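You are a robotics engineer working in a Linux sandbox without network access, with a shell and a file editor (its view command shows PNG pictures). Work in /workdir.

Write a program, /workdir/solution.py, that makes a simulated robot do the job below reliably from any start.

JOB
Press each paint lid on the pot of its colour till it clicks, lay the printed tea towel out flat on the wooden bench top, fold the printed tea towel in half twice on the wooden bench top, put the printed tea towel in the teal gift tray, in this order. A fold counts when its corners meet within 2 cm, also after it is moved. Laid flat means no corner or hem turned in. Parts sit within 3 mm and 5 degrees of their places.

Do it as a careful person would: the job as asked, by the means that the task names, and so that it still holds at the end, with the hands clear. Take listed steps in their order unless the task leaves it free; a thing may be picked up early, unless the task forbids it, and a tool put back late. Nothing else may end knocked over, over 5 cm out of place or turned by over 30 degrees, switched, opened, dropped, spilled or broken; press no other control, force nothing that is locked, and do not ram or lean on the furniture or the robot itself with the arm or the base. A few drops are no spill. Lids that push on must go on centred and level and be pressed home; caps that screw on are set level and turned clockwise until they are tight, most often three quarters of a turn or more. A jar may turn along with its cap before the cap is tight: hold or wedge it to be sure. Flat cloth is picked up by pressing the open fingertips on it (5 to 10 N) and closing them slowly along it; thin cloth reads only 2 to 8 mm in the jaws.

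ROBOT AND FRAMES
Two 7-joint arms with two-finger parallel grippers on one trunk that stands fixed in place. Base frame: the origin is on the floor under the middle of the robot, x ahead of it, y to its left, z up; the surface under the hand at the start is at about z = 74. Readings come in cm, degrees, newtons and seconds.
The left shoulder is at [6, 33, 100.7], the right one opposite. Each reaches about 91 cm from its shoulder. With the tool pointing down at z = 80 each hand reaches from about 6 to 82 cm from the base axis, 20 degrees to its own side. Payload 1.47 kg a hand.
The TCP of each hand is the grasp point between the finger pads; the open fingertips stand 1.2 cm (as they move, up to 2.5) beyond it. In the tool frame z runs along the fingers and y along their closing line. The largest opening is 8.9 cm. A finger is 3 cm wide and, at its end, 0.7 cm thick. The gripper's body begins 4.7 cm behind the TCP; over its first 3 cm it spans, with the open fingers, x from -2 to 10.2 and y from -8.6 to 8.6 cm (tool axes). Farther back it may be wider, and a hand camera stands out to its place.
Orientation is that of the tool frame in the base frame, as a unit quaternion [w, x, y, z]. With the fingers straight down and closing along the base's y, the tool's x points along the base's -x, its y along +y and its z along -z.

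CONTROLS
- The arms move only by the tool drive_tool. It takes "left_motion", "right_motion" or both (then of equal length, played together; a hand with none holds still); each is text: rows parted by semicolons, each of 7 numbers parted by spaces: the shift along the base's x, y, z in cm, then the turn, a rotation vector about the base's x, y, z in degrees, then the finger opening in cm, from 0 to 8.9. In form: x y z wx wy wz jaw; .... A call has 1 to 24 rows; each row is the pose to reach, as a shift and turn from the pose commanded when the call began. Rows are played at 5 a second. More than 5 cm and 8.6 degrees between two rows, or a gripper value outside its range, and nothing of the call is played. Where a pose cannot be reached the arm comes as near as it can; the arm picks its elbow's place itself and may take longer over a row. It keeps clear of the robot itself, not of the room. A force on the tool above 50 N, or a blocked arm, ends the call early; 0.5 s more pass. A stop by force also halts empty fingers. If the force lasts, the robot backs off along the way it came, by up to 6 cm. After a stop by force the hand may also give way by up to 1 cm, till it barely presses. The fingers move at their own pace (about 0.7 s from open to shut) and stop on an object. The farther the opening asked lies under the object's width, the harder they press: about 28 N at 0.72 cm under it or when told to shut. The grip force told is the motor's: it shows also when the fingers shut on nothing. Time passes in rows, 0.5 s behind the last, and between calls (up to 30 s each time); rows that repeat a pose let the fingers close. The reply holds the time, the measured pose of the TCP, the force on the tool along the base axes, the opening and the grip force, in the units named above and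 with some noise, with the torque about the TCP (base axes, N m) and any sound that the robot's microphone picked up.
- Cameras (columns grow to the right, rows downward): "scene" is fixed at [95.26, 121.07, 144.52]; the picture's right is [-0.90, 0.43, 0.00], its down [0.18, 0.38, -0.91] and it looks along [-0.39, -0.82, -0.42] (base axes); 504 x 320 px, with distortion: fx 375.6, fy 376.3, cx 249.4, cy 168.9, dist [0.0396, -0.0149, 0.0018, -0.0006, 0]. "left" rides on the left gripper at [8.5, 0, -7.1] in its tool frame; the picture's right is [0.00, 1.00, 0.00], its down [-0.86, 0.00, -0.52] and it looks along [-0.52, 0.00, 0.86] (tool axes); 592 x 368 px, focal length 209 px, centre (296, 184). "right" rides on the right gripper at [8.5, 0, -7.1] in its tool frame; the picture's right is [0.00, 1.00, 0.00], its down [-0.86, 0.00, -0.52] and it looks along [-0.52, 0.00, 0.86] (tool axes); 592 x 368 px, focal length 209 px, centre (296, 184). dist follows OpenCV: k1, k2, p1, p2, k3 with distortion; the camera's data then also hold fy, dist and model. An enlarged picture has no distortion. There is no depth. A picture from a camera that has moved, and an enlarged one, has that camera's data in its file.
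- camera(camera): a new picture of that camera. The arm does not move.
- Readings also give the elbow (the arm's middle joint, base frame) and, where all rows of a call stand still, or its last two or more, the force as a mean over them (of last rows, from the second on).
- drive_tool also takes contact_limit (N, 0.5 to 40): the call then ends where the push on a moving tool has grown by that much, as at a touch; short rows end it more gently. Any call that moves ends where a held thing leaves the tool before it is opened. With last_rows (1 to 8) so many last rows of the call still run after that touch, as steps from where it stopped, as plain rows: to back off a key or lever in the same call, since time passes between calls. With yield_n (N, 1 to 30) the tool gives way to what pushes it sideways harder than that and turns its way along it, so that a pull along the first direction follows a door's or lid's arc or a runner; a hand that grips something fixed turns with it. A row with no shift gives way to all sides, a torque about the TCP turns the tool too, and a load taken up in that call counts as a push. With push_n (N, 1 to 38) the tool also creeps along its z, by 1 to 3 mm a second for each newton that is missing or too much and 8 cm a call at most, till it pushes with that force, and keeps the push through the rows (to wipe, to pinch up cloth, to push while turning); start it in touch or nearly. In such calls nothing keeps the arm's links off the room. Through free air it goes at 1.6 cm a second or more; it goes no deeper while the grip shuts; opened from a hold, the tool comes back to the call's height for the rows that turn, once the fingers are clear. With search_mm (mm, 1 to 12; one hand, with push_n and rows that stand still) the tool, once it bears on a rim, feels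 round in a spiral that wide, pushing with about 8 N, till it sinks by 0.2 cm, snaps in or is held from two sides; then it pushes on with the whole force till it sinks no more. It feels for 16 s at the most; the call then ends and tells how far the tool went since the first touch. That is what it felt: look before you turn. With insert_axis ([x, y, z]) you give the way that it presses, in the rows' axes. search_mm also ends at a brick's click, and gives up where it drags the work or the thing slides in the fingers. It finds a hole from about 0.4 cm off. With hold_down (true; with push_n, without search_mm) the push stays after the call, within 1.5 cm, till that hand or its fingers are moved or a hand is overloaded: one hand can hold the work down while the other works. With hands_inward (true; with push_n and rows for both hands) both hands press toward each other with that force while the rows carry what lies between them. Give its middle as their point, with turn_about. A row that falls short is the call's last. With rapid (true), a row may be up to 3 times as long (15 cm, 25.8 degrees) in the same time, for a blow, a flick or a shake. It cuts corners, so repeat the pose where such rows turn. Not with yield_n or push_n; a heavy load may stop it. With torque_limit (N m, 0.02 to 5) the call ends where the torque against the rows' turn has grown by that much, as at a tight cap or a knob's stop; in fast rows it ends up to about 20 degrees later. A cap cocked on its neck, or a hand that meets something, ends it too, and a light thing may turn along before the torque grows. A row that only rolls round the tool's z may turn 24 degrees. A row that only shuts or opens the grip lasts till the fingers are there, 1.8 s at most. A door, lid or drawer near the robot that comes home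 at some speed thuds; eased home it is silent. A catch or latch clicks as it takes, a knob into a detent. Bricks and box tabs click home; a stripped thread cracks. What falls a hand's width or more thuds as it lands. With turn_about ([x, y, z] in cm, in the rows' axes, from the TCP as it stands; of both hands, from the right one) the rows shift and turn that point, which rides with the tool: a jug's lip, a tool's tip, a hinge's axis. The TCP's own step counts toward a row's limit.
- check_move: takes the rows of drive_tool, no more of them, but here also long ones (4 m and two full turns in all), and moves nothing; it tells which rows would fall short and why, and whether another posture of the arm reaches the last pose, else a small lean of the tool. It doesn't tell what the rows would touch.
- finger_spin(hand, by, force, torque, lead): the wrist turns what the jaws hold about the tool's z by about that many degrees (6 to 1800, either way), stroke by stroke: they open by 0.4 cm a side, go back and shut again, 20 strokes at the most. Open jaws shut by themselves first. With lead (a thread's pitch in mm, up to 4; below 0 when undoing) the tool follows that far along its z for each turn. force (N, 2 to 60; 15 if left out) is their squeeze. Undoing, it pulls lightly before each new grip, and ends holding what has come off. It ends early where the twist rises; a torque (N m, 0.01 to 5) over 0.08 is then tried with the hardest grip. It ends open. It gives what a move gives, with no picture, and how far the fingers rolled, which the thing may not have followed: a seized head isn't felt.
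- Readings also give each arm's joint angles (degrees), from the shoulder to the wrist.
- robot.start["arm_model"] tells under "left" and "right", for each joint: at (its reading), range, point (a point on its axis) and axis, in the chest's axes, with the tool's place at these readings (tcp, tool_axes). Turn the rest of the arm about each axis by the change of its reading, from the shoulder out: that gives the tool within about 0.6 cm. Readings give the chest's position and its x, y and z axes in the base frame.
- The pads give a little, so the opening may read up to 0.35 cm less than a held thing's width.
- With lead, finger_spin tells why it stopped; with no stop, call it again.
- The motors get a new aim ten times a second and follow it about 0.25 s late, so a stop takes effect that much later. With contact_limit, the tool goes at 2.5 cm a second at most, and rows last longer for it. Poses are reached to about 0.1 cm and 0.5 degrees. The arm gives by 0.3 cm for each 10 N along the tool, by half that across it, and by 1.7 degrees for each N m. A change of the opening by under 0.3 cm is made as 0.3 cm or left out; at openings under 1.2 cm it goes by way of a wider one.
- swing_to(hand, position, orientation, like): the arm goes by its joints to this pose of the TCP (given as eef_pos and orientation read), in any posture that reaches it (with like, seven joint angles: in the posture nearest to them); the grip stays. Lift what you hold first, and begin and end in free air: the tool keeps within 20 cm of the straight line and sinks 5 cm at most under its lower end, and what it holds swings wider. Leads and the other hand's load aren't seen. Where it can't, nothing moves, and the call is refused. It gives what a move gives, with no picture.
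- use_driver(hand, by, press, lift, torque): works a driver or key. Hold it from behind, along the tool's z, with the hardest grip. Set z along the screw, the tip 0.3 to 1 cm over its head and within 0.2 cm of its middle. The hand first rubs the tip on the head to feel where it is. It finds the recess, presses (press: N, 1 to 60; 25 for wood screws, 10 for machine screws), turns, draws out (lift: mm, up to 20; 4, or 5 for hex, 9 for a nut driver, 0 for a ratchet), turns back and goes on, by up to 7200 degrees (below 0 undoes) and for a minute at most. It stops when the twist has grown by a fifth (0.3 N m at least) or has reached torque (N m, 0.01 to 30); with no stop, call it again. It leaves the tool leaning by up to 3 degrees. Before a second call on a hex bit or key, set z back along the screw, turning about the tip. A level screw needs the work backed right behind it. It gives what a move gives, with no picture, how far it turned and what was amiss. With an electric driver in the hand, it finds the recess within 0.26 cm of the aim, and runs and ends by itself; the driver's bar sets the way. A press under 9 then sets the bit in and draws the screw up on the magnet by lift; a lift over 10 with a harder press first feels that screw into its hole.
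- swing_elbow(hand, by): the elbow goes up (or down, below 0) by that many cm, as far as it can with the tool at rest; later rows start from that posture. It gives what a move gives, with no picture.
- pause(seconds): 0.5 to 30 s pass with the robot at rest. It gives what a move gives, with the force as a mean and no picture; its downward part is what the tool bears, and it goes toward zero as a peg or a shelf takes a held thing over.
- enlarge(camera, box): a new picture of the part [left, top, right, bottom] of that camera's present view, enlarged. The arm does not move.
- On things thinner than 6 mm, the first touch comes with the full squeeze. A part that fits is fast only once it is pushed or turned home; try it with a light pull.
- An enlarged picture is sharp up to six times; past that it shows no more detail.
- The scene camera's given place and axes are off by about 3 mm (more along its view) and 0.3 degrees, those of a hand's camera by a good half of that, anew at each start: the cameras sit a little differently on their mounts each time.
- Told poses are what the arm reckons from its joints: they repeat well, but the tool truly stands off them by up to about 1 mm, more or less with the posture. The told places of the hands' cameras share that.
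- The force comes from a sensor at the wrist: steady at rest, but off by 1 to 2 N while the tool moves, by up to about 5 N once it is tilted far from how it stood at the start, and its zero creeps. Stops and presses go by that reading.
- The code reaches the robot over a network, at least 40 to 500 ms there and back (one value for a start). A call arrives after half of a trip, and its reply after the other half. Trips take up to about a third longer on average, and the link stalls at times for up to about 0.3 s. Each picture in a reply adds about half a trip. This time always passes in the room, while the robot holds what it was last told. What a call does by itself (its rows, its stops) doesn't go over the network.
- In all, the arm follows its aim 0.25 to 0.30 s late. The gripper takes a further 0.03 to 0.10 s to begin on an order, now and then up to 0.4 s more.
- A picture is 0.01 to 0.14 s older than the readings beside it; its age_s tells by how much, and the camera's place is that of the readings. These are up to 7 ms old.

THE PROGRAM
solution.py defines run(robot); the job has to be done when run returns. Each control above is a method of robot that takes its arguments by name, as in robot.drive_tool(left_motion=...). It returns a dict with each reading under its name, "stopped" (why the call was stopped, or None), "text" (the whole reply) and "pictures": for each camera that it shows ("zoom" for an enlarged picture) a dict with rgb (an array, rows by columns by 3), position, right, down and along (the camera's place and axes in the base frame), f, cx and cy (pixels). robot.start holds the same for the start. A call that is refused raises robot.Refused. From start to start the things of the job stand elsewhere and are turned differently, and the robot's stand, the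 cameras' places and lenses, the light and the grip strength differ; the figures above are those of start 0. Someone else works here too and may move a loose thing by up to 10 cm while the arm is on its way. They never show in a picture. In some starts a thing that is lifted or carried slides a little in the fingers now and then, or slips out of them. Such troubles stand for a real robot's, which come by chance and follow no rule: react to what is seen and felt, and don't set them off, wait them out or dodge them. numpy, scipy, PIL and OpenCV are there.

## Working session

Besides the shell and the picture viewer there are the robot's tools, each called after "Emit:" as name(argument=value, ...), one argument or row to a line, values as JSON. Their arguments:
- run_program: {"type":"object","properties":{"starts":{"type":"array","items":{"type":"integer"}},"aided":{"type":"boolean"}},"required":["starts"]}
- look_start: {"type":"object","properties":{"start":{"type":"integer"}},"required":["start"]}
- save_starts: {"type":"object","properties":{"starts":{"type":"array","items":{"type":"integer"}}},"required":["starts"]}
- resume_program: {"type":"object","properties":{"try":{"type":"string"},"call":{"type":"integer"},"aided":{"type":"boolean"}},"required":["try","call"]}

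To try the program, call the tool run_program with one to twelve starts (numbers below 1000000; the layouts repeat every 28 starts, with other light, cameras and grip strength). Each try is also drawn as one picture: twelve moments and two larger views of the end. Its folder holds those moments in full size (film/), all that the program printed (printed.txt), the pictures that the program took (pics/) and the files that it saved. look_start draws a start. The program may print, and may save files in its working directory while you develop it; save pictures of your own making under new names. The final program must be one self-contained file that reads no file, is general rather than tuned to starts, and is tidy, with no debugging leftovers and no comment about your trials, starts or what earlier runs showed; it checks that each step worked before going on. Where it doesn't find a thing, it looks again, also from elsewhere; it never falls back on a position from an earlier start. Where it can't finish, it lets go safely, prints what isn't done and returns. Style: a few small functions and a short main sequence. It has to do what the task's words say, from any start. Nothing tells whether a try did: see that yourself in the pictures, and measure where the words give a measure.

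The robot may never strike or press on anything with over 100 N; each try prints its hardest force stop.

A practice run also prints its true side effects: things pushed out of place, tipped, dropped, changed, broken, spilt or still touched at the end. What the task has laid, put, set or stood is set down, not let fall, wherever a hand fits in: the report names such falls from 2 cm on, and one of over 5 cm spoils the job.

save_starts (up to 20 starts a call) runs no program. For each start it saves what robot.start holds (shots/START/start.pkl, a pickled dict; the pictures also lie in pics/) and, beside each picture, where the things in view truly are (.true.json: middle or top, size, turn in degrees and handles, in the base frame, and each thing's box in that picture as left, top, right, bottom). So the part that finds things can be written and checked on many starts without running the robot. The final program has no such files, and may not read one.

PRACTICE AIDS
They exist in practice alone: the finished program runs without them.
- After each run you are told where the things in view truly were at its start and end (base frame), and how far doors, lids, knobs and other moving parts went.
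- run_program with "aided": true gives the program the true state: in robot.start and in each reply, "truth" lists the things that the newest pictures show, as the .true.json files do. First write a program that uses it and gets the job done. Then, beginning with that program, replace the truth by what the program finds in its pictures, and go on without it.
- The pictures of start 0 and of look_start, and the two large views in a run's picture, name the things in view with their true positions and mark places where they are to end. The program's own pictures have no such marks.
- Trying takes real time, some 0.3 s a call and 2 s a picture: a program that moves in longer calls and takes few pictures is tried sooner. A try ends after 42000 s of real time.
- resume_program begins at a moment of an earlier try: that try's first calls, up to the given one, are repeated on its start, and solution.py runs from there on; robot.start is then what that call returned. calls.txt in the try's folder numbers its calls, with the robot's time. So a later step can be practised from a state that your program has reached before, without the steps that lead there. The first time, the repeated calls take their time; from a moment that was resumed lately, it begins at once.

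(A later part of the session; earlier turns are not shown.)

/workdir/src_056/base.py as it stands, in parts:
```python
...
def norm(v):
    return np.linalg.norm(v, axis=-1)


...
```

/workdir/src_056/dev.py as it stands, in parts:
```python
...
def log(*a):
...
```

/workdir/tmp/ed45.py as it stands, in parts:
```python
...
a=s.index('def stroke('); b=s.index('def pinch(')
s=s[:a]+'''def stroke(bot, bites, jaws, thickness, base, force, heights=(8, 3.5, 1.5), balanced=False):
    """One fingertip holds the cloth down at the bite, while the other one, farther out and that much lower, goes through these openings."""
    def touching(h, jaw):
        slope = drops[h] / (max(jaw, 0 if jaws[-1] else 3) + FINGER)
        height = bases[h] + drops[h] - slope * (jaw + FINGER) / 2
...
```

```bash
cd /workdir; cat > tmp/g8.py <<'E'
import re,glob,sys
def xy(l):
    m=re.search(r'xy ([\d.]+) xyz ([\d.]+)',l); return '%s/%s'%(m[1],m[2]) if m else ''
for d in sorted(glob.glob(f'/workdir/runs/{sys.argv[1]}_start*')):
    o=[]
    for l in open(d+'/log.txt'):
        k=l.split(' ')[0]
        if k=='CORNERS': o.append('\n  '+d[-3:])
        if k=='NEAT': a=l.split(); o.append('N%s:%s,%d'%(a[1],a[2],float(a[3])))
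        if k=='JUDGE': o.append('B[%s]'%xy(l))
        if k=='INTRAY': o.append('T[%s]'%xy(l))
        if k=='GAUGE': o.append('G('+l[6:l.index('TW')].strip().replace(', ',',')+')')
        if k=='CHECKED': o.append('=%.2f[%s]'%(float(l.split()[1]),xy(l)))
        if k=='SETBACK' and 'fold_and_pack' in l and 'corners lie about' not in l: o.append('!'+l[8:50])
    print(' '.join(o),end='')
print()
E
python tmp/g8.py 056
```

```text
  645 N2:8,906 N4:4,473 B[4.5/4.6] =3.55[4.6/4.7] 
  645 N2:8,895 N4:4,466 B[0.9/2.0] G([1.3,1.24] 0.15 [0.06,-0.25] 1.8) =1.80[1.0/1.6] T[2.4/2.7] N4:4,467 G([2.0,1.6] 0.11 [-0.11,-0.18] 2.56) =2.56[2.2/2.4]
  646 N2:8,904 N4:4,463 B[1.8/1.9] =3.18[1.9/2.0] 
  646 N2:8,893 N4:4,494 =4.00[8.3/8.3]
  648 N2:8,904 N4:4,443 B[2.1/2.3] =3.61[2.3/2.3] 
  648 N2:8,912 N4:4,448 B[2.1/2.3] G([1.33,1.8] 0.15 [0.4,0.17] 2.3) =2.30[2.1/2.2] T[2.2/2.2] N4:4,445 G([1.33,1.7] 0.11 [-0.08,-0.26] 2.16) =2.16[2.4/2.4]
  650 N2:8,900 N4:4,471 B[3.3/3.4] G([1.31,2.58] 0.12 [0.03,0.26] 2.9) =2.90[3.0/3.2] T[3.2/3.3] N4:4,458 G([2.2,2.0] 0.11 [0.09,0.01] 2.97) =2.97[3.1/3.1]
  651 N2:8,906 N4:4,470 B[1.8/2.9] G([1.3,1.48] 0.12 [0.13,-0.05] 1.97) =1.97[2.5/2.8] T[2.6/2.9] N4:4,460 =4.71[2.8/3.1]
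  653 N2:8,901 N4:4,468 B[1.4/1.7] G([1.0,1.5] 0.14 [0.29,0.11] 1.8) =1.80[1.5/1.7] T[2.9/3.2] N4:4,462 G([1.91,1.8] 0.07 [-0.16,-0.13] 2.63) =2.63[3.3/3.5]
  655 N2:8,871 N4:3,451 =4.00[1.6/1.8] 
  655 N2:8,881 N4:4,455 B[2.1/2.2] G([1.4,1.8] 0.19 [0.05,0.03] 2.28) =3.00[2.2/2.2] T[22.9/22.9] N4:4,526 =4.00[22.9/22.9]
  657 N2:8,864 N4:4,468 B[2.9/3.0] G([1.53,1.91] 0.15 [-0.06,0.2] 2.45) =2.45[2.9/3.0] T[2.8/3.1] N4:4,466 =3.04[2.9/3.0]
  659 N2:8,902 N4:4,461 B[1.6/1.6] G([1.6,1.56] 0.12 [0.28,-0.32] 2.24) =2.24[1.6/1.6] T[3.9/3.9] N4:4,465 =4.10[3.9/4.0] 
  659 N2:8,883 N4:4,450 B[1.7/1.8] =4.63[1.8/1.9] 
  659 N2:8,882 N4:4,452 B[2.1/2.6] G([1.3,1.33] 0.12 [0.2,-0.21] 1.86) =1.86[2.1/2.6] T[3.2/3.3] N4:4,468 =3.94[3.2/3.3]
  662 N2:8,882 N4:4,455 B[0.9/0.9] G([0.92,0.8] 0.13 [0.16,0.14] 1.22) =1.22[0.7/0.8] T[2.0/2.0] N4:4,456 G([2.58,0.93] 0.1 [-0.21,-0.19] 2.75) =2.75[2.3/2.3]
  663 N2:8,884 N4:4,459 B[3.2/3.2] G([1.7,1.33] 0.16 [0.15,0.15] 2.16) =2.16[3.1/3.1] T[3.4/3.6] N4:4,472 =3.73[3.5/3.6] 
  663 N2:8,898 N4:4,460 B[2.5/2.7] G([1.35,1.72] 0.17 [0.14,-0.07] 2.19) =3.00[2.7/2.7] T[3.3/3.3] N4:4,462 =3.45[3.4/3.4] 
  663 N2:8,883 N4:4,462 B[2.6/2.7] G([1.48,1.4] 0.17 [0.2,-0.12] 2.04) =3.00[2.4/2.5] !the fingers did not get the whole edge ['f
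  669 N2:8,918 N4:4,468 B[1.3/1.3] G([0.93,1.2] 0.12 [0.14,-0.09] 1.52) =1.52[1.4/1.4] T[2.4/2.4] N4:4,454 G([2.09,1.67] 0.13 [-0.02,0.45] 2.77) =2.77[2.5/2.5] 
  669 N2:8,903 N4:4,476 B[3.8/3.9] =3.35[3.9/3.9] 
  669 N2:8,917 N4:4,470 B[1.7/2.0] G([1.6,1.56] 0.11 [0.1,-0.02] 2.23) =2.23[2.0/2.1] T[2.7/2.9] N4:4,476 =3.06[2.8/2.8]
```

```bash
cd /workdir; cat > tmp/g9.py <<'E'
# per layer offsets (hem-out, selvedge-out) relative to the mean of the four corners
import re,glob,sys,numpy as np
def C(l): return np.array([[float(v) for v in m.split()] for m in re.findall(r'\(([-\d. ]+)\)',l[l.index('TW'):])])
rows=[]
for d in sorted(sum((glob.glob(f'/workdir/runs/{r}_start*') for r in sys.argv[1:]),[])):
    order=None; cur={}
    for l in open(d+'/log.txt'):
        k=l.split(' ')[0]
        if 'TW' not in l: continue
        if k=='VIEW_flat':
            c=C(l[:l.index('xyz')]); near=np.argsort(c[:,0]); T=near[:2]; B=near[2:]
            T=T[np.argsort(c[T,1])]; B=B[np.argsort(c[B,1])]; order=[B[0],T[0],T[1],B[1]]; cur={}
        if k in('JUDGE','JUDGED'): cur[k]=C(l)[order]
        if k=='HUNG': cur[k]=C(l)[order]; cur['w']=l.split()[1:3]
        if k=='INTRAY' and 'JUDGED' in cur:
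            t=C(l)[order]; b=cur['JUDGED']
            B=np.c_[b[:,0],-b[:,1]]; T=np.c_[t[:,1],t[:,0]]
            B-=B.mean(0); T-=T.mean(0)
            if abs(T).max()>6: continue
            rows.append((B,T))
            f=lambda a:' '.join('%5.1f'%v for v in a)
            print(d[-12:-9],d[-3:],'hem',f(B[:,0]),'>',f(T[:,0]),'| sel',f(B[:,1]),'>',f(T[:,1]),'| z',f(t[:,2]),*cur.get('w',''))
B=np.array([r[0] for r in rows]); T=np.array([r[1] for r in rows]); np.set_printoptions(precision=2,suppress=True)
for n,a in(('bench',B),('tray',T),('diff',T-B)): print(n,'hem',a[...,0].mean(0),a[...,0].std(0),'sel',a[...,1].mean(0),a[...,1].std(0))
E
python tmp/g9.py 056; python tmp/g9.py 053 | tail -3; python tmp/g9.py 042 | tail -3
```

```text
056 645 hem   0.3  -0.2   0.4  -0.5 >  -0.2  -0.3   0.4   0.2 | sel  -0.3  -0.0   0.4  -0.0 >   0.6   0.7   0.2  -1.6 | z   0.5   0.6   1.4   1.9 0.4 0.68
056 648 hem   0.6  -1.0   0.4   0.0 >   0.8  -1.0   0.7  -0.3 | sel  -0.4   1.0  -0.6  -0.1 >  -0.3   0.4  -1.0   0.8 | z   0.5   1.1   1.2   1.3 0.52 0.49
056 650 hem   0.9   0.6   0.5  -2.1 >   0.3   1.1   0.4  -1.7 | sel  -0.6  -0.1   1.0  -0.4 >   0.1   0.5   0.4  -1.0 | z   0.5   0.9   1.6   1.8 0.36 0.4
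056 651 hem   0.4  -0.4   1.1  -1.2 >   0.5  -0.3   0.2  -0.5 | sel  -0.5   0.4   0.5  -0.4 >   0.2   0.9   0.7  -1.7 | z   0.5   0.6   0.7   1.9 0.34 0.34
056 653 hem  -0.8   0.2   0.7  -0.0 >  -1.3   0.4   0.5   0.5 | sel   0.5  -0.4   0.3  -0.4 >   1.0  -0.3   0.5  -1.3 | z   0.5   0.7   0.8   1.7 0.41 0.43
056 657 hem   0.5   0.5   0.7  -1.8 >   0.5   0.9   0.5  -1.8 | sel  -0.2  -1.2   0.8   0.6 >   0.1   0.5  -0.1  -0.4 | z   0.9   1.1   1.2   2.3 0.35 0.43
056 659 hem  -0.5  -0.6   0.4   0.6 >  -1.1  -1.1   0.1   2.1 | sel  -0.7   0.1   0.6  -0.1 >   0.8   0.1   0.5  -1.5 | z   0.5   0.9   0.5   0.9 0.6 0.51
056 659 hem  -0.8  -0.4   0.2   0.9 >  -0.4  -0.5  -0.5   1.5 | sel  -1.2   0.4   0.7   0.1 >   1.2   0.5  -0.1  -1.4 | z   0.5   1.0   2.4   1.4 0.45 1.05
056 662 hem   0.3  -0.1   0.3  -0.3 >  -0.4  -0.3   0.4   0.4 | sel  -0.4   0.0   0.3  -0.1 >   0.7   0.2   0.1  -1.1 | z   1.2   1.3   1.4   1.4 0.48 0.48
056 663 hem   0.5   1.0  -2.0   0.7 >  -0.2   1.1  -1.8   1.1 | sel   0.4   0.9   0.1  -1.3 >   1.3   1.0  -0.5  -1.8 | z   0.9   1.2   0.9   2.1 0.35 0.48
056 663 hem   0.9   0.1  -1.7   0.8 >   1.1   0.1  -1.9   0.8 | sel  -0.2   0.9   0.1  -0.8 >   0.4   1.1  -0.9  -0.7 | z   0.9   1.0   0.8   1.4 0.45 0.58
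056 669 hem   0.1   0.3  -0.5   0.0 >  -0.4  -0.2  -0.4   1.0 | sel  -0.5  -0.4   0.7   0.1 >  -0.4   0.4   0.9  -1.0 | z   0.5   0.8   0.8   0.5 0.38 0.49
056 669 hem   0.7   0.0   0.4  -1.2 >   0.1  -0.6  -0.4   0.8 | sel   0.1   0.3   0.1  -0.4 >   0.6   0.6   0.6  -1.8 | z   0.6   0.8   1.5   1.8 0.32 0.38
bench hem [ 0.24  0.    0.07 -0.32] [0.56 0.51 0.91 0.94] sel [-0.31  0.15  0.39 -0.24] [0.43 0.58 0.4  0.45]
tray hem [-0.06 -0.07 -0.16  0.29] [0.67 0.7  0.82 1.1 ] sel [ 0.48  0.52  0.11 -1.11] [0.5  0.36 0.58 0.69]
diff hem [-0.31 -0.08 -0.23  0.61] [0.38 0.31 0.37 0.59] sel [ 0.79  0.37 -0.29 -0.87] [0.58 0.51 0.47 0.68]
bench hem [ 0.2  -0.2  -0.21  0.21] [0.37 0.66 0.74 0.56] sel [-0.4   0.16  0.42 -0.18] [0.4  0.42 0.53 0.58]
tray hem [-0.17 -0.43 -0.28  0.88] [0.84 0.8  0.7  0.78] sel [-1.02 -0.16  0.75  0.42] [0.86 0.58 0.86 0.64]
diff hem [-0.37 -0.23 -0.07  0.67] [0.74 0.5  0.49 0.52] sel [-0.61 -0.32  0.33  0.6 ] [0.76 0.51 0.69 0.63]
Traceback (most recent call last):
  File "/workdir/tmp/g9.py", line 24, in <module>
    for n,a in(('bench',B),('tray',T),('diff',T-B)): print(n,'hem',a[...,0].mean(0),a[...,0].std(0),'sel',a[...,1].mean(0),a[...,1].std(0))
                                                                   ~^^^^^^^
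IndexError: index 0 is out of bounds for axis 0 with size 0
```

```bash
cd /workdir; sed -n '/^def put_in_tray/,/^def corner_below/p' src_053/cloth.py | head -40; grep -n "FOURFOLD\|^LAST_FOLD" src_053/cloth.py | head -4; sed -n '/^def fold_along/,/^def put_in_tray/p' src_053/cloth.py | grep -E "goal =|middle =|V\["
```

```text
def put_in_tray(bot, bench, scene):
    """Lifts the folded towel by its last fold and lowers it into the tray with its open side first."""
    hold, across = take_edge(bot, bench, scene, LAST_FOLD), bench.tray_way
    start, angle, far = hold.ends.mean(0), heading(way_of(hold.ends)), right_of(across)
    along = (scene.points() - scene.ends(scene.axis(X)).mean(0)) @ toward(angle)
    middle = bench.tray - (np.percentile(along, (1, 99)).mean() + 0.4) * across
    way = (0, 0.05, 13), (0.1, 0.3, 17), (0.5, 0.7, 18), (1, 1, 18)
    carry(bot, *(hold.poses(start + (middle + 2.3 * far - start) * gone, toward(angle + (heading(across) - angle) * turned), -1, height)
                 for gone, turned, height in way), step=3.5)
    bot.look("left"); log("HUNG", bot.width("left"), bot.width("right"), bot.force("left"), bot.force("right"), TW())
    landing = (2.3, 15), (3.7, 14.2), (1.1, 12.4), (-0.4, 10.4), (-4.4, 6.4), (-7.4, 3.4), (-8.7, 1.7), (-8.8, 1.25)
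    carry(bot, *(hold.poses(middle + ahead * far, across, -1, height) for ahead, height in landing), step=1.2)
    log("LANDED", TW())
    release(bot, dict.fromkeys(HANDS, -far), LET_SINK)
    carry(bot, hold.poses(middle - 8.8 * far, across, -1, 9))
    return bench.tray_view()


def corner_below(bot, bench, hand, guess, ways, level, yaw):
13:SINGLE, DOUBLE, FOURFOLD = Pile(LAYER, 0.4, 3.0, GAP, 6), Pile(0.22, 1.1, 3.2, GAP, 9.5), Pile(0.43, 1.3, 5.3, 1.5, 12)
17:LAST_FOLD = Edge(0, FOURFOLD, (2.6, 2.6), (270, 270))
379:    stroke(bot, hold.bites, (*np.arange(hold.opening, 1.3, -0.5), 0), pile.thickness, 0, pile.force, (5.5, 3, 1.5), pile is FOURFOLD)
    goal = ends + np.outer(V["beyond1"], right_of(across)) - V["aside1"] * across
    middle = ends[0] + (V["along2"] - hold.length / 2) * across + V["beyond2"] * out
```

```bash
cd /workdir; cat > tmp/g10.py <<'E'
# stages of the transfer: bench -> hung -> tray, per layer (L1..L4), hem and selvedge way
import re,glob,sys,numpy as np,pickle
np.set_printoptions(precision=2,suppress=True,linewidth=200)
def C(l): return np.array([[float(v) for v in m.split()] for m in re.findall(r'\(([-\d. ]+)\)',l[l.index('TW'):l.index(' xy ')])])
def load(r):
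    rows=[]
    for d in sorted(glob.glob(f'/workdir/runs/{r}_start*')):
        order=None; cur={}
        for l in open(d+'/log.txt'):
            k=l.split(' ')[0]
            if 'TW (' not in l: continue
            if k=='VIEW_flat':
                c=C(l); near=np.argsort(c[:,0]); T=near[:2]; B=near[2:]
                T=T[np.argsort(c[T,1])]; B=B[np.argsort(c[B,1])]; order=[B[0],T[0],T[1],B[1]]; cur={'name':d[-12:-9]+'_'+d[-3:]}
            if order is None: continue
            if k=='JUDGE': cur['J']=C(l)[order]
            if k=='ENDS' and l.split()[1]=='4' and 'B' not in cur: cur['B']=C(l)[order]
            if k=='ENDS' and l.split()[1]=='4': cur['n']=cur.get('n',0)+1
            if k=='HUNG': cur['H']=C(l)[order]; cur['w']=[float(v) for v in l.split()[1:3]]
            if k=='INTRAY' and 'B' in cur and 'H' in cur and 'T' not in cur:
                cur['T']=C(l)[order]; rows.append(cur)
    out=[]
    for c in rows:
        b,h,t=c['B'],c['H'],c['T']
        B=np.c_[b[:,0],-b[:,1]]; H=np.c_[h[:,1],-h[:,2]]; T=np.c_[t[:,1],t[:,0]]
        B,H,T=(a-a.mean(0) for a in (B,H,T))
        if abs(T).max()<5 and abs(B).max()<3 and abs(H).max()<5: out.append((B,H,T,c))
    return out
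if __name__=='__main__':
  for r in sys.argv[1:]:
    o=load(r)
    if not o: print(r,'none'); continue
    B,H,T=(np.array([x[i] for x in o]) for i in range(3))
    print(r,len(o))
    for n,a in(('bench',B),('hung-bench',H-B),('tray-hung',T-H),('tray-bench',T-B),('tray',T)):
        print('  %-11s hem'%n,a[...,0].mean(0),a[...,0].std(0),'sel',a[...,1].mean(0),a[...,1].std(0),'fan %.2f+-%.2f'%((a[:,0,1]-a[:,3,1]).mean(),(a[:,0,1]-a[:,3,1]).std()))
E
python tmp/g10.py 056 053 047 042 041 040 039 034 030
```

```text
056 13
  bench       hem [ 0.24  0.    0.07 -0.32] [0.56 0.51 0.91 0.94] sel [-0.31  0.15  0.39 -0.24] [0.43 0.58 0.4  0.45] fan -0.07+-0.76
  hung-bench  hem [-0.38 -0.11 -0.16  0.65] [0.34 0.33 0.42 0.42] sel [ 1.17  0.54 -0.39 -1.31] [0.38 0.54 0.46 0.64] fan 2.48+-0.88
  tray-hung   hem [ 0.08  0.03 -0.07 -0.04] [0.35 0.28 0.24 0.23] sel [-0.38 -0.17  0.11  0.44] [0.32 0.14 0.23 0.22] fan -0.82+-0.47
  tray-bench  hem [-0.31 -0.08 -0.23  0.61] [0.38 0.31 0.37 0.59] sel [ 0.79  0.37 -0.29 -0.87] [0.58 0.51 0.47 0.68] fan 1.66+-1.08
  tray        hem [-0.06 -0.07 -0.16  0.29] [0.67 0.7  0.82 1.1 ] sel [ 0.48  0.52  0.11 -1.11] [0.5  0.36 0.58 0.69] fan 1.59+-1.08
053 17
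  bench       hem [ 0.2  -0.2  -0.21  0.21] [0.37 0.66 0.74 0.56] sel [-0.4   0.16  0.42 -0.18] [0.4  0.42 0.53 0.58] fan -0.22+-0.90
  hung-bench  hem [-0.38 -0.29 -0.02  0.69] [0.55 0.44 0.47 0.41] sel [ 1.16  0.19 -0.24 -1.11] [0.57 0.41 0.35 0.52] fan 2.26+-0.97
  tray-hung   hem [ 0.    0.06 -0.05 -0.02] [0.51 0.19 0.25 0.32] sel [-1.77 -0.51  0.57  1.71] [0.75 0.56 0.55 0.85] fan -3.48+-1.46
  tray-bench  hem [-0.37 -0.23 -0.07  0.67] [0.74 0.5  0.49 0.52] sel [-0.61 -0.32  0.33  0.6 ] [0.76 0.51 0.69 0.63] fan -1.22+-1.23
  tray        hem [-0.17 -0.43 -0.28  0.88] [0.84 0.8  0.7  0.78] sel [-1.02 -0.16  0.75  0.42] [0.86 0.58 0.86 0.64] fan -1.44+-1.33
047 7
  bench       hem [ 0.07 -0.41  0.43 -0.09] [0.25 0.38 0.44 0.47] sel [ 0.21 -0.05  0.33 -0.49] [0.17 0.18 0.26 0.3 ] fan 0.70+-0.43
  hung-bench  hem [ 0.21  1.22 -0.79 -0.65] [0.62 1.09 0.93 1.05] sel [ 1.39  0.44 -1.17 -0.66] [0.33 0.53 0.23 0.64] fan 2.04+-0.91
  tray-hung   hem [ 0.01 -0.04 -0.06  0.09] [0.19 0.24 0.14 0.27] sel [-1.03 -0.1   0.13  1.01] [0.55 0.56 0.38 0.65] fan -2.04+-1.07
  tray-bench  hem [ 0.22  1.19 -0.85 -0.55] [0.6  1.05 0.97 0.93] sel [ 0.35  0.34 -1.05  0.35] [0.48 0.66 0.37 0.72] fan 0.00+-1.04
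  tray        hem [ 0.29  0.78 -0.42 -0.64] [0.38 0.68 0.56 0.48] sel [ 0.56  0.29 -0.72 -0.14] [0.44 0.54 0.19 0.51] fan 0.70+-0.74Traceback (most recent call last):
  File "/workdir/tmp/g10.py", line 31, in <module>
    o=load(r)
  File "/workdir/tmp/g10.py", line 19, in load
    if k=='HUNG': cur['H']=C(l)[order]; cur['w']=[float(v) for v in l.split()[1:3]]
                                                  ~~~~~^^^
ValueError: could not convert string to float: 'TW'
```

```bash
cd /workdir; cat > tmp/m1.py <<'E'
import sys; sys.path.insert(0,'tmp'); from g10 import *
o6,o3=load('056'),load('053')
A=lambda o,i:np.array([x[i] for x in o])
B6,T6,B3,T3=A(o6,0),A(o6,2),A(o3,0),A(o3,2)
rng=np.random.default_rng(0); N=40000
def draw(res):
    r=res.reshape(len(res),-1); c=np.cov(r.T); c=0.8*c+0.2*np.diag(np.diag(c))*0.75
    return rng.multivariate_normal(np.zeros(8),c,N).reshape(N,4,2)
gap=lambda a:np.linalg.norm(a[:,:,None]-a[:,None],axis=-1).max((1,2))
cen=lambda a:np.linalg.norm(a-a.mean(1,keepdims=True),axis=-1).max(1)
Bres=np.r_[B6-B6.mean(0),B3-B3.mean(0)]; b=draw(Bres)
D6,D3=T6-B6,T3-B3; d6,d3=draw(D6-D6.mean(0)),draw(D3-D3.mean(0))
fan=np.array([[0,.5],[0,.5],[0,-.5],[0,-.5]])
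def ev(name,bm,dm,d):
    B=b+bm; T=B+dm+d; ok=gap(B)<=2
    print('%-34s bench %.2f tray %.2f both %.3f  | centroid def both %.2f'%(name,ok.mean(),(gap(T)<=2).mean(),(ok&(gap(T)<=2)).mean(),((cen(B)<=2)&(cen(T)<=2)).mean()))
ev('056',B6.mean(0),D6.mean(0),d6); ev('053',B3.mean(0),D3.mean(0),d3)
for k in (-.4,-.8,-1.2): ev('056 bench pair bias %.1f'%k,B6.mean(0)+k*fan,D6.mean(0),d6)
for k in (.4,.8): ev('053 bench pair bias %.1f'%k,B6.mean(0)+k*fan,D3.mean(0),d3)
for w in (.25,.5,.7):
    m=(1-w)*D6.mean(0)+w*D3.mean(0); ev('mix %.2f noise056'%w,B6.mean(0),m,d6); ev('mix %.2f noise053'%w,B6.mean(0),m,d3)
ev('ideal bias 056',-D6.mean(0)/2,D6.mean(0),d6); ev('ideal bias 053',-D3.mean(0)/2,D3.mean(0),d3)
m=.5*(D6.mean(0)+D3.mean(0)); ev('ideal bias mix',-m/2,m,d6); ev('no transfer loss',B6.mean(0),0,0)
print('053 truth',np.c_[gap(B3),gap(T3)].round(1).tolist()); print('056 truth',np.c_[gap(B6),gap(T6)].round(1).tolist())
E
python tmp/m1.py
```

```text
056                                bench 0.56 tray 0.19 both 0.147  | centroid def both 0.69
053                                bench 0.54 tray 0.09 both 0.076  | centroid def both 0.58
056 bench pair bias -0.4           bench 0.51 tray 0.23 both 0.157  | centroid def both 0.74
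056 bench pair bias -0.8           bench 0.39 tray 0.24 both 0.139  | centroid def both 0.77
056 bench pair bias -1.2           bench 0.25 tray 0.24 both 0.096  | centroid def both 0.76
053 bench pair bias 0.4            bench 0.54 tray 0.17 both 0.121  | centroid def both 0.72
053 bench pair bias 0.8            bench 0.47 tray 0.19 both 0.118  | centroid def both 0.75
mix 0.25 noise056                  bench 0.56 tray 0.25 both 0.201  | centroid def both 0.78
mix 0.25 noise053                  bench 0.56 tray 0.17 both 0.131  | centroid def both 0.73
mix 0.50 noise056                  bench 0.56 tray 0.27 both 0.220  | centroid def both 0.82
mix 0.50 noise053                  bench 0.56 tray 0.19 both 0.146  | centroid def both 0.76
mix 0.70 noise056                  bench 0.56 tray 0.25 both 0.200  | centroid def both 0.81
mix 0.70 noise053                  bench 0.56 tray 0.18 both 0.140  | centroid def both 0.75
ideal bias 056                     bench 0.56 tray 0.28 both 0.196  | centroid def both 0.82
ideal bias 053                     bench 0.57 tray 0.21 both 0.152  | centroid def both 0.77
ideal bias mix                     bench 0.62 tray 0.32 both 0.260  | centroid def both 0.85
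no transfer loss                   bench 0.56 tray 0.56 both 0.563  | centroid def both 0.96
053 truth [[2.0, 6.8], [1.6, 3.6], [1.6, 3.3], [3.1, 3.9], [2.0, 1.9], [2.3, 2.8], [1.1, 2.3], [1.6, 2.8], [2.5, 4.6], [1.9, 2.3], [1.2, 2.4], [2.5, 3.7], [2.3, 3.1], [3.2, 3.0], [1.6, 1.7], [0.4, 2.8], [1.3, 1.6]]
056 truth [[1.0, 2.4], [2.1, 2.2], [3.0, 3.2], [2.5, 2.6], [1.5, 2.9], [2.9, 2.8], [1.6, 3.9], [2.1, 3.2], [0.7, 2.0], [3.1, 3.4], [2.7, 3.3], [1.4, 2.4], [2.0, 2.7]]
```

```bash
cd /workdir; cat > tmp/g11.py <<'E'
import re,glob,sys,collections
for r in sys.argv[1:]:
    n=collections.Counter(); tot=collections.Counter(); flat=0
    for d in sorted(glob.glob(f'/workdir/runs/{r}_start*')):
        w=w0=0; on=False
        for l in open(d+'/log.txt'):
            m=re.match(r'#\d+ \[(\d+)\]',l)
            if m: w=int(m[1]); continue
            k=l.split(' ')[0]
            if k=='VIEW_flat' and not on: on=True; w0=w
            if not on: continue
            if k in('VIEW_flat','FETCHED','TIP','EARS','NOTE','COMBED','SETBACK','JUDGE','FINAL','CORNERS','JUDGED','PINCHED'):
                if k=='SETBACK': k+=' '+re.sub(r'[\d.]+','',l[8:l.index('[') if '[' in l else 40])[:62]+' '+''.join(re.findall(r"'(lay_diagonal|pull_taut|comb_out|trail|take_tip|fetch|find_ear)'",l))
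                if k=='VIEW_flat': k+=' '+' '.join(l.split()[2:4])
                n[k]+=1; tot[k]+=w-w0; w0=w
    print(r,sum(tot.values()))
    for k in sorted(n): print('   %3d %6d %4d %s'%(n[k],tot[k],tot[k]/n[k],k))
E
python tmp/g11.py 053 056; for r in 053 056; do echo $r; grep -h "^NOTE U" runs/${r}_start*/log.txt | sed 's/NOTE U//' | cut -d/ -f1,2 | tr '\n' ' '; echo; done
```

```text
053 64504
    71   5877   82 COMBED
    27   3425  126 CORNERS
    56   8683  155 EARS
    26   4573  175 FETCHED
    16   8045  502 FINAL
    22   4748  215 JUDGE
    22   4242  192 JUDGED
    72   6647   92 NOTE
     1    226  226 SETBACK a hand fell short  
     8      0    0 SETBACK gross fold   
     4    488  122 SETBACK no two opposite corners found  
     1     78   78 SETBACK stopped in row  (left hand): the arm was blocked (forearm on s comb_out
     1     82   82 SETBACK stopped in row  (left hand): the held thing left the tool; the lay_diagonal
     1     52   52 SETBACK stopped in row  (left hand): the held thing left the tool; the pull_taut
     1     83   83 SETBACK stopped in row  (right hand): the held thing left the tool; th pull_taut
     1      9    9 SETBACK the edge is out of shape  
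     2      0    0 SETBACK the fingers did not get the corner  
     1    484  484 SETBACK the towel is not to be seen  
    72  15665  217 TIP
     2     16    8 VIEW_flat False 22
    27    200    7 VIEW_flat False 90
     3    166   55 VIEW_flat False False
    52    457    8 VIEW_flat False None
    36    258    7 VIEW_flat True 90
056 63516
    80   6267   78 COMBED
    22   2610  118 CORNERS
    84  10255  122 EARS
    23   2039   88 FETCHED
     6   2690  448 FINAL
    20   3848  192 JUDGE
    15   1687  112 JUDGED
    80   6537   81 NOTE
   208  13108   63 PINCHED
     1     24   24 SETBACK a hand fell short  take_tip
     4    187   46 SETBACK stopped in row  (left hand): the held thing left the tool; the lay_diagonal
     3    184   61 SETBACK stopped in row  (left hand): the held thing left the tool; the pull_taut
     1     47   47 SETBACK stopped in row  (right hand): the force on the tool passed its lay_diagonal
     1     21   21 SETBACK stopped in row  (right hand): the held thing left the tool; th lay_diagonal
    15   3379  225 SETBACK the corners lie about  cm apart  
     1      4    4 SETBACK the edge is out of shape  
     8      0    0 SETBACK the fingers did not get the corner  
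     1    225  225 SETBACK the fingers did not get the whole edge  
    84   8836  105 TIP
     3     25    8 VIEW_flat False 22
    31    193    6 VIEW_flat False 90
     5    176   35 VIEW_flat False False
    66    983   14 VIEW_flat False None
    27    186    6 VIEW_flat True 90
     1      5    5 VIEW_flat True False
053
32.1/6.5 30.9/0.5 32.1/4.3 30.9/2.3 29.4/6.0 30.9/3.0 25.5/6.5 30.5/2.2 33.3/0.0 30.9/6.9 30.9/5.4 29.7/5.3 28.6/11.6 30.9/8.8 30.8/5.8 28.5/8.2 25.5/11.2 30.9/2.1 29.7/5.1 30.9/2.3 32.1/5.5 30.9/3.1 32.2/9.4 30.9/3.9 29.8/5.2 30.9/5.6 30.9/7.3 31.3/7.6 30.9/4.0 28.4/10.9 30.9/4.0 30.9/5.2 33.3/0.1 30.9/6.0 30.9/5.5 33.3/-0.2 29.4/8.2 27.3/10.8 29.7/9.5 30.9/2.7 31.3/7.2 32.1/8.1 30.9/2.2 28.3/7.0 30.9/4.2 32.1/5.6 30.2/4.7 30.9/2.0 28.0/8.5 28.5/7.5 30.9/3.7 33.3/-0.4 28.4/8.3 25.5/4.2 30.7/6.8 32.1/4.3 30.9/7.7 33.3/-0.2 33.3/-0.1 33.3/0.2 28.0/13.4 30.9/2.7 29.7/7.8 28.5/1.3 30.9/3.2 32.9/4.2 29.7/9.5 31.3/5.7 29.7/6.2 30.9/2.7 28.5/6.9 30.9/5.4 
056
28.0/7.8 28.0/5.1 30.9/0.5 30.9/4.2 31.1/5.1 30.9/2.9 33.3/3.6 33.3/5.8 28.5/4.3 28.5/7.6 30.9/2.3 33.3/0.2 28.3/8.7 28.0/8.3 30.9/0.4 33.3/-0.2 30.9/4.7 26.2/5.4 28.2/7.9 29.7/8.2 28.7/5.9 27.5/6.1 30.9/4.7 32.0/4.7 33.3/2.0 31.6/4.3 30.9/3.1 32.1/8.5 30.9/4.2 32.1/8.2 28.0/7.3 26.6/8.8 28.0/13.5 31.2/10.2 25.5/18.3 29.7/10.5 30.9/1.4 29.0/6.1 28.6/5.4 33.3/1.8 32.1/4.3 30.9/1.2 33.3/0.4 28.0/13.5 33.3/0.3 28.5/6.6 30.9/2.3 32.1/5.2 33.3/4.4 25.6/12.8 30.9/3.0 29.9/5.9 28.0/17.8 33.3/0.4 30.2/5.5 30.9/3.6 33.3/0.2 30.5/4.2 30.9/1.7 25.5/7.8 30.9/2.6 33.3/0.4 30.9/9.1 33.4/1.1 32.4/5.9 33.3/-0.5 28.2/4.7 30.9/8.8 29.1/6.9 30.9/10.0 33.1/9.3 28.5/3.3 28.5/6.0 33.3/0.1 25.5/4.9 30.9/2.0 32.0/6.8 30.9/0.8 30.5/7.3 30.9/1.9 
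```

```bash
cd /workdir; cat > tmp/g12.py <<'E'
import re,glob,sys,ast
for d in sorted(glob.glob(f'/workdir/runs/{sys.argv[1]}_start*')):
    o=[]
    for l in open(d+'/log.txt'):
        k=l.split(' ')[0]
        if k=='VIEW_flat':
            a=l.split()
            if a[3]=='None' or a[3]=='False': o.append('\n'+d[-3:]+' %s'%re.search(r'open ([\d.]+)',l)[1][1:])
            else: o.append('V'+a[2][0]+a[3])
        if k=='FETCHED': o.append('F')
        if k=='PINCHED' and 'right' in l: o.append('p%d'%round(float(l.split()[2])*100))
        if k=='TIP':
            ls=re.findall(r'\[[\d., ]+\]',l)[-2:]; a,b=(ast.literal_eval(x) for x in ls)
            o.append('T%d(%d:%.0f,%d:%.0f)'%(float(l.split()[2]),a.index(min(a)),min(a),b.index(min(b)),min(b)))
        if k=='EARS':
            ls=re.findall(r'\[[\d., ]+\]',l)[-2:]; a,b=(ast.literal_eval(x) for x in ls)
            o.append('E%d(%d:%.0f,%d:%.0f)'%(float(l.split()[3]),a.index(min(a)),min(a),b.index(min(b)),min(b)))
        if k=='NOTE': o.append(l.split()[1].rsplit('/',1)[0])
        if k=='COMBED': o.append('C'+re.search(r'open ([\d.]+)',l)[1][1:])
        if k=='CORNERS': o.append('FOLD')
        if k=='SETBACK' and 'spread' in l: o.append('!'+('slip' if 'left the tool' in l else l[8:].split(' [')[0][-12:]))
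    print(' '.join(o),end='')
print()
E
python tmp/g12.py 056
```

```text
645 .21 F p25 T52(0:2,2:0) E15(2:2,3:14) p25 E15(2:2,3:12) !t the corner 
645 .3 p47 p35 p28 T33(0:4,1:10) p25 T44(3:13,1:0) E18(1:2,0:7) p55 !slip 
645 .26 p20 T45(3:13,1:2) E21(1:2,0:2) p45 E22(1:2,0:0) U28.0/7.8 C.68 VF90 !slip 
645 .33 p75 p20 T54(0:3,2:1) E24(2:1,3:7) U28.0/5.1 C.99 VT90 U30.9/0.5 C.0 VT90 U30.9/4.2 C.0 VT90 FOLD 
645 .27 p25 T53(2:1,0:1) E26(0:2,1:0) U31.1/5.1 C.89 VF90 U30.9/2.9 C.0 VT90 FOLD 
645 .26 F p20 T55(2:3,0:1) T55(2:3,0:1) E15(0:2,1:6) p20 E18(0:2,1:1) !t the corner 
645 .34
646 .21 F p22 T53(0:2,2:0) E28(2:0,3:0) U33.3/3.6 C.92 
646 .92 p25 T53(3:2,1:0) E34(1:0,2:12) U33.3/5.8 C.79 VF22 U28.5/4.3 C.99 VT90 FOLD 
646 .26 p47 p32 p43 p32 p25 T30(0:18,1:4) p83 p25 T52(2:4,0:0) E28(0:1,1:2) U28.5/7.6 C.97 VF90 U30.9/2.3 C.99 VT90 FOLD 
646 .28 p22 T45(0:4,2:11) E22(2:10,3:11) p25 E34(2:12,0:6) U33.3/0.2 C.41 
646 .41 p68 p29 p25 T53(1:2,3:1) E20(3:0,2:0) p32 E22(3:2,2:0) !t the corner 
646 .31 p25 T50(0:3,2:1) E25(2:1,3:4) U28.3/8.7 C.99 VF90
648 .21 F p35 p17 T50(0:8,2:2) E24(2:2,3:5) U28.0/8.3 C.89 VF90 U30.9/0.4 C.0 VT90 FOLD 
648 .25 p29 p41 p23 T51(1:4,3:1) E10(3:1,3:12) p23 E34(3:1,1:11) U33.3/-0.2 C.47 
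648 .47 p29 p43 p32 T45(3:4,1:3) E27(1:3,0:0) U30.9/4.7 C.77 VF90 U26.2/5.4 C.83 VF90 U28.2/7.9 C.9 VF90 U29.7/8.2 C.9 
648 .9 p23 T53(3:2,1:2) E24(1:2,0:1) U28.7/5.9 C.56 
648 .56 p23 T50(0:3,2:3) E16(2:4,3:3) p52 E19(2:4,3:3) !t the corner 
648 .46 p20 T48(0:4,2:2) E26(2:1,3:2) U27.5/6.1 C.94 VF90 U30.9/4.7 C.98 VT90 FOLD 
648 .25
650 .21 F p33 p20 T50(0:8,2:0) E19(2:2,3:6) p23 !slip 
650 .23 p116 p76 p33 p23 T43(3:2,0:0) E25(0:0,1:8) U32.0/4.7 C.73 
650 .73 p23 T43(1:9,3:3) E34(3:3,0:10) U33.3/2.0 C.83 
650 .83 p20 T48(0:6,2:1) E15(2:1,3:5) p20 E21(2:1,3:0) U31.6/4.3 C.88 VF90 U30.9/3.1 C.0 VT90 FOLD 
650 .26 F p23 T49(0:3,2:2) E16(2:2,3:14) p20 !slip 
650 .28 p23 T35(1:9,3:4) p33 p40 p33 T50(2:4,0:1) E15(0:2,1:4) p33 !slip 
650 .2 p116 p59 p40 T38(3:4,1:2) p20 T48(1:2,3:4) E19(3:4,2:1) p43 !measured one 
650 .18
651 .21 F p23 T50(0:1,2:1) E19(2:1,3:8) p19 !slip 
651 .19 p49 p76 p23 T32(1:12,3:0) p49 p30 p19 T56(2:2,0:2) E30(0:2,1:0) U32.1/8.5 C.97 VF90 U30.9/4.2 C.99 VT90 FOLD 
651 .27 F p34 p42 p46 p19 T56(0:3,2:0) !d fell short 
651 .35 p30 p46 p34 T40(0:3,2:0) p42 p19 T49(2:9,0:2) E31(0:3,1:0) U32.1/8.2 C.6 
651 .6 p46 p65 p34 T49(0:8,2:0) E23(2:2,3:3) U28.0/7.3 C.84 VF90
653 .21 F p49 p64 p20 T43(1:12,3:2) E25(3:2,2:2) U26.6/8.8 C.98 
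653 .98 p35 p17 T51(2:4,0:0) E23(0:1,1:3) U28.0/13.5 C.46 
653 .46 p23 T45(1:3,3:7) E14(2:9,3:5) p17 E19(3:12,3:9) !t the corner 
653 .68 p23 T47(1:2,3:1) E26(3:2,2:1) U31.2/10.2 C.78 VF90 U25.5/18.3 C.84 VF90 U29.7/10.5 C.99 VF90 U30.9/1.4 C.0 
653 .0 FOLD 
653 .26 F p20 T54(2:3,0:0) E26(0:1,1:0) U29.0/6.1 C.91 
653 .91 p23 T49(1:3,3:3) E21(3:2,2:1) p29 E25(3:2,2:1) U28.6/5.4 C.75 VF90 !slip 
653 .36 p20 T45(2:12,0:0) E33(0:2,3:6) U33.3/1.8 C.76 VF22
655 .21 F p20 T51(0:2,2:0) E29(2:1,3:0) U32.1/4.3 C.99 VF90 U30.9/1.2 C.0 VT90 FOLD 
655 .27 p24 T51(1:2,3:0) E10(3:0,3:12) p24 E34(3:0,1:9) U33.3/0.4 C.45 
655 .46 p27 p36 p32 T43(1:7,3:4) E21(3:4,2:0) E21(3:4,2:1) U28.0/13.5 C.62 
655 .64 p24 T54(2:2,0:1) T54(2:2,0:1) E34(0:2,3:10) E34(0:2,3:10) U33.3/0.3 C.81 
655 .81 p36 p24 T42(3:6,1:2) E28(1:2,0:1) U28.5/6.6 C.0 VT90 U30.9/2.3 C.0 VT90 FOLD 
655 .29 F p32 p24 T46(3:5,1:2) E19(1:1,0:7) p44 E10(1:1,0:8) !t the corner 
655 .32 p20 T46(2:4,0:7) E29(0:5,1:1) U32.1/5.2 C.93 VF90
657 .21 F p20 T47(1:2,3:5) E30(3:5,2:0) U33.3/4.4 C.82 VF90 U25.6/12.8 C.9 VF90 U30.9/3.0 C.0 VT90 FOLD 
657 .27 F p27 p59 p20 T50(2:7,0:1) E14(0:2,1:2) p23 E20(0:2,1:8) !t the corner 
657 .59 p27 p23 T46(2:5,0:1) E24(0:1,1:1) U29.9/5.9 C.74 VF90 !slip 
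657 .33 p43 p39 p82 T38(1:13,3:3) p31 p35 p27 p55 p20 T36(1:13,3:3) p35 p23 T45(3:9,1:1) E23(1:3,0:1) U28.0/17.8 C.67 VF90 !out of shape 
657 .67 p27 p35 p23 T43(0:2,2:6) E34(2:5,1:8) U33.3/0.4 C.8 
657 .8
659 .21 F p27 p33 p33 T50(1:10,3:1) E25(3:2,2:2) U30.2/5.5 C.98 VT90 U30.9/3.6 C.0 VT90 FOLD 
659 .27 F p21 T34(2:3,0:6) p60 p24 T40(0:10,2:0) p24 T53(2:2,0:0) E35(0:0,3:7) U33.3/0.2 C.73 
659 .74 p27 p27 p21 T45(3:6,1:0) E26(1:2,0:1) U30.5/4.2 C.86 VF90 U30.9/1.7 C.99 VT90 FOLD 
659 .26 p39 p27 p24 T49(2:4,0:1) E23(0:2,1:18) U25.5/7.8 C.68 VF22 U30.9/2.6 C.99 VT90 FOLD 
659 .27
662 .21 F p20 T53(0:4,2:3) E28(2:2,3:0) U33.3/0.4 C.95 VF90 U30.9/9.1 C.99 VT90 FOLD 
662 .27 F p29 p40 p43 T30(0:4,2:8) p20 T36(2:7,0:1) p16 T45(0:4,2:5) E7(2:5,2:6) p32 E17(2:6,3:2) !t the corner 
662 .4 p36 p29 p24 T30(0:6,2:14) p40 p32 p36 T38(2:14,0:1) p40 p24 T47(1:9,3:0) E15(3:1,2:4) p32 E23(3:9,1:11) U33.4/1.1 C.58 
662 .58 p65 p24 T40(0:2,3:0) p24 T49(3:2,1:1) E19(1:1,0:10) p24 E26(1:1,0:1) U32.4/5.9 C.85 VF90
663 .21 F p19 T51(0:3,2:0) E34(2:5,3:0) U33.3/-0.5 C.95 VF90 U28.2/4.7 C.98 VF90 U30.9/8.8 C.0 VT90 FOLD 
663 .26 F p26 p32 p19 T42(3:9,1:0) E25(1:2,0:2) U29.1/6.9 C.89 VF90 U30.9/10.0 C.99 VT90 FOLD 
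663 .26 F p45 p26 p26 T32(3:13,0:3) p35 p29 p16 T46(1:14,2:3) E22(2:2,3:2) p35 E25(2:3,3:2) U33.1/9.3 C.89 VF90 U28.5/3.3 C.97 VT90 U28.5/6.0 C.99 VT90 FOLD 
663 .26
669 .21 F p21 T54(0:3,2:1) E18(2:2,3:9) p21 E34(2:2,1:3) U33.3/0.1 C.71 
669 .71 p24 T52(1:4,3:0) T52(1:4,3:0) E23(3:1,2:6) U25.5/4.9 C.99 VT90 U30.9/2.0 C.0 VT90 FOLD 
669 .25 F p28 p21 T44(1:7,3:1) E25(3:2,2:2) U32.0/6.8 C.9 VF90 U30.9/0.8 C.99 VT90 FOLD 
669 .27 p94 p24 p35 p24 T35(2:14,0:0) p24 T53(0:1,2:2) E16(2:2,3:9) p21 E25(2:2,3:0) U30.5/7.3 C.9 VF90 U30.9/1.9 C.0 VT90 FOLD 
669 .26
```

```bash
cd /workdir; cat > tmp/g13.py <<'E'
import re,glob,sys,numpy as np,ast
sys.path.insert(0,'tmp'); from g10 import C
np.set_printoptions(precision=1,suppress=True,linewidth=200)
for r in sys.argv[1:]:
    R=[]
    for d in sorted(glob.glob(f'/workdir/runs/{r}_start*')):
        L=open(d+'/log.txt').read().split('\n'); order=None
        for i,l in enumerate(L):
            if l.startswith('VIEW_flat'):
                c=C(l); near=np.argsort(c[:,0]); T=near[:2]; B=near[2:]
                T=T[np.argsort(c[T,1])]; B=B[np.argsort(c[B,1])]; order=[B[0],T[0],T[1],B[1]]
            if l.startswith('HUNG'):
                P=lambda s:np.array(ast.literal_eval(re.search(r'l n=\d+ (\[[^]]*\])',s)[1]))
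                g=P([x for x in L[:i] if ' l n=' in x][-1]); h=C(l)[order]
                j=next((k for k in range(i,len(L)) if L[k].startswith('INTRAY')),None)
                if j is None: continue
                ms=[P(x) for x in L[i:j] if ' l n=' in x]; low=next(m for m in ms if m[2]<75.6); t=C(L[j])[order]
                tray=ast.literal_eval(re.search(r'\[[^]]*\]',L[j])[0])
                if np.ptp(t[:,0])>6: continue
                hang=g[2]-74-h[:,2]; R.append(np.r_[hang,t[:,0]-low[0],h[:,0]-g[0],t[:,0]-tray[0]])
                print(r,d[-3:],'hang',hang,'dx',h[:,0]-g[0],'landed',t[:,0]-low[0],'z',t[:,2],'lean',low[4:])
    R=np.array(R); np.set_printoptions(precision=2); print('mean hang',R[:,:4].mean(0),'landed',R[:,4:8].mean(0),'dx',R[:,8:12].mean(0),'hang-landed',(R[:,:4]-R[:,4:8]).mean(0),(R[:,:4]-R[:,4:8]).std(0),'in tray',R[:,12:].mean(0)); np.set_printoptions(precision=1)
E
python tmp/g13.py 056 053
```

```text
Traceback (most recent call last):
  File "/workdir/tmp/g13.py", line 17, in <module>
    ms=[P(x) for x in L[i:j] if ' l n=' in x]; low=next(m for m in ms if m[2]<75.6); t=C(L[j])[order]
                                                   ~~~~^^^^^^^^^^^^^^^^^^^^^^^^^^^^
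StopIteration
```

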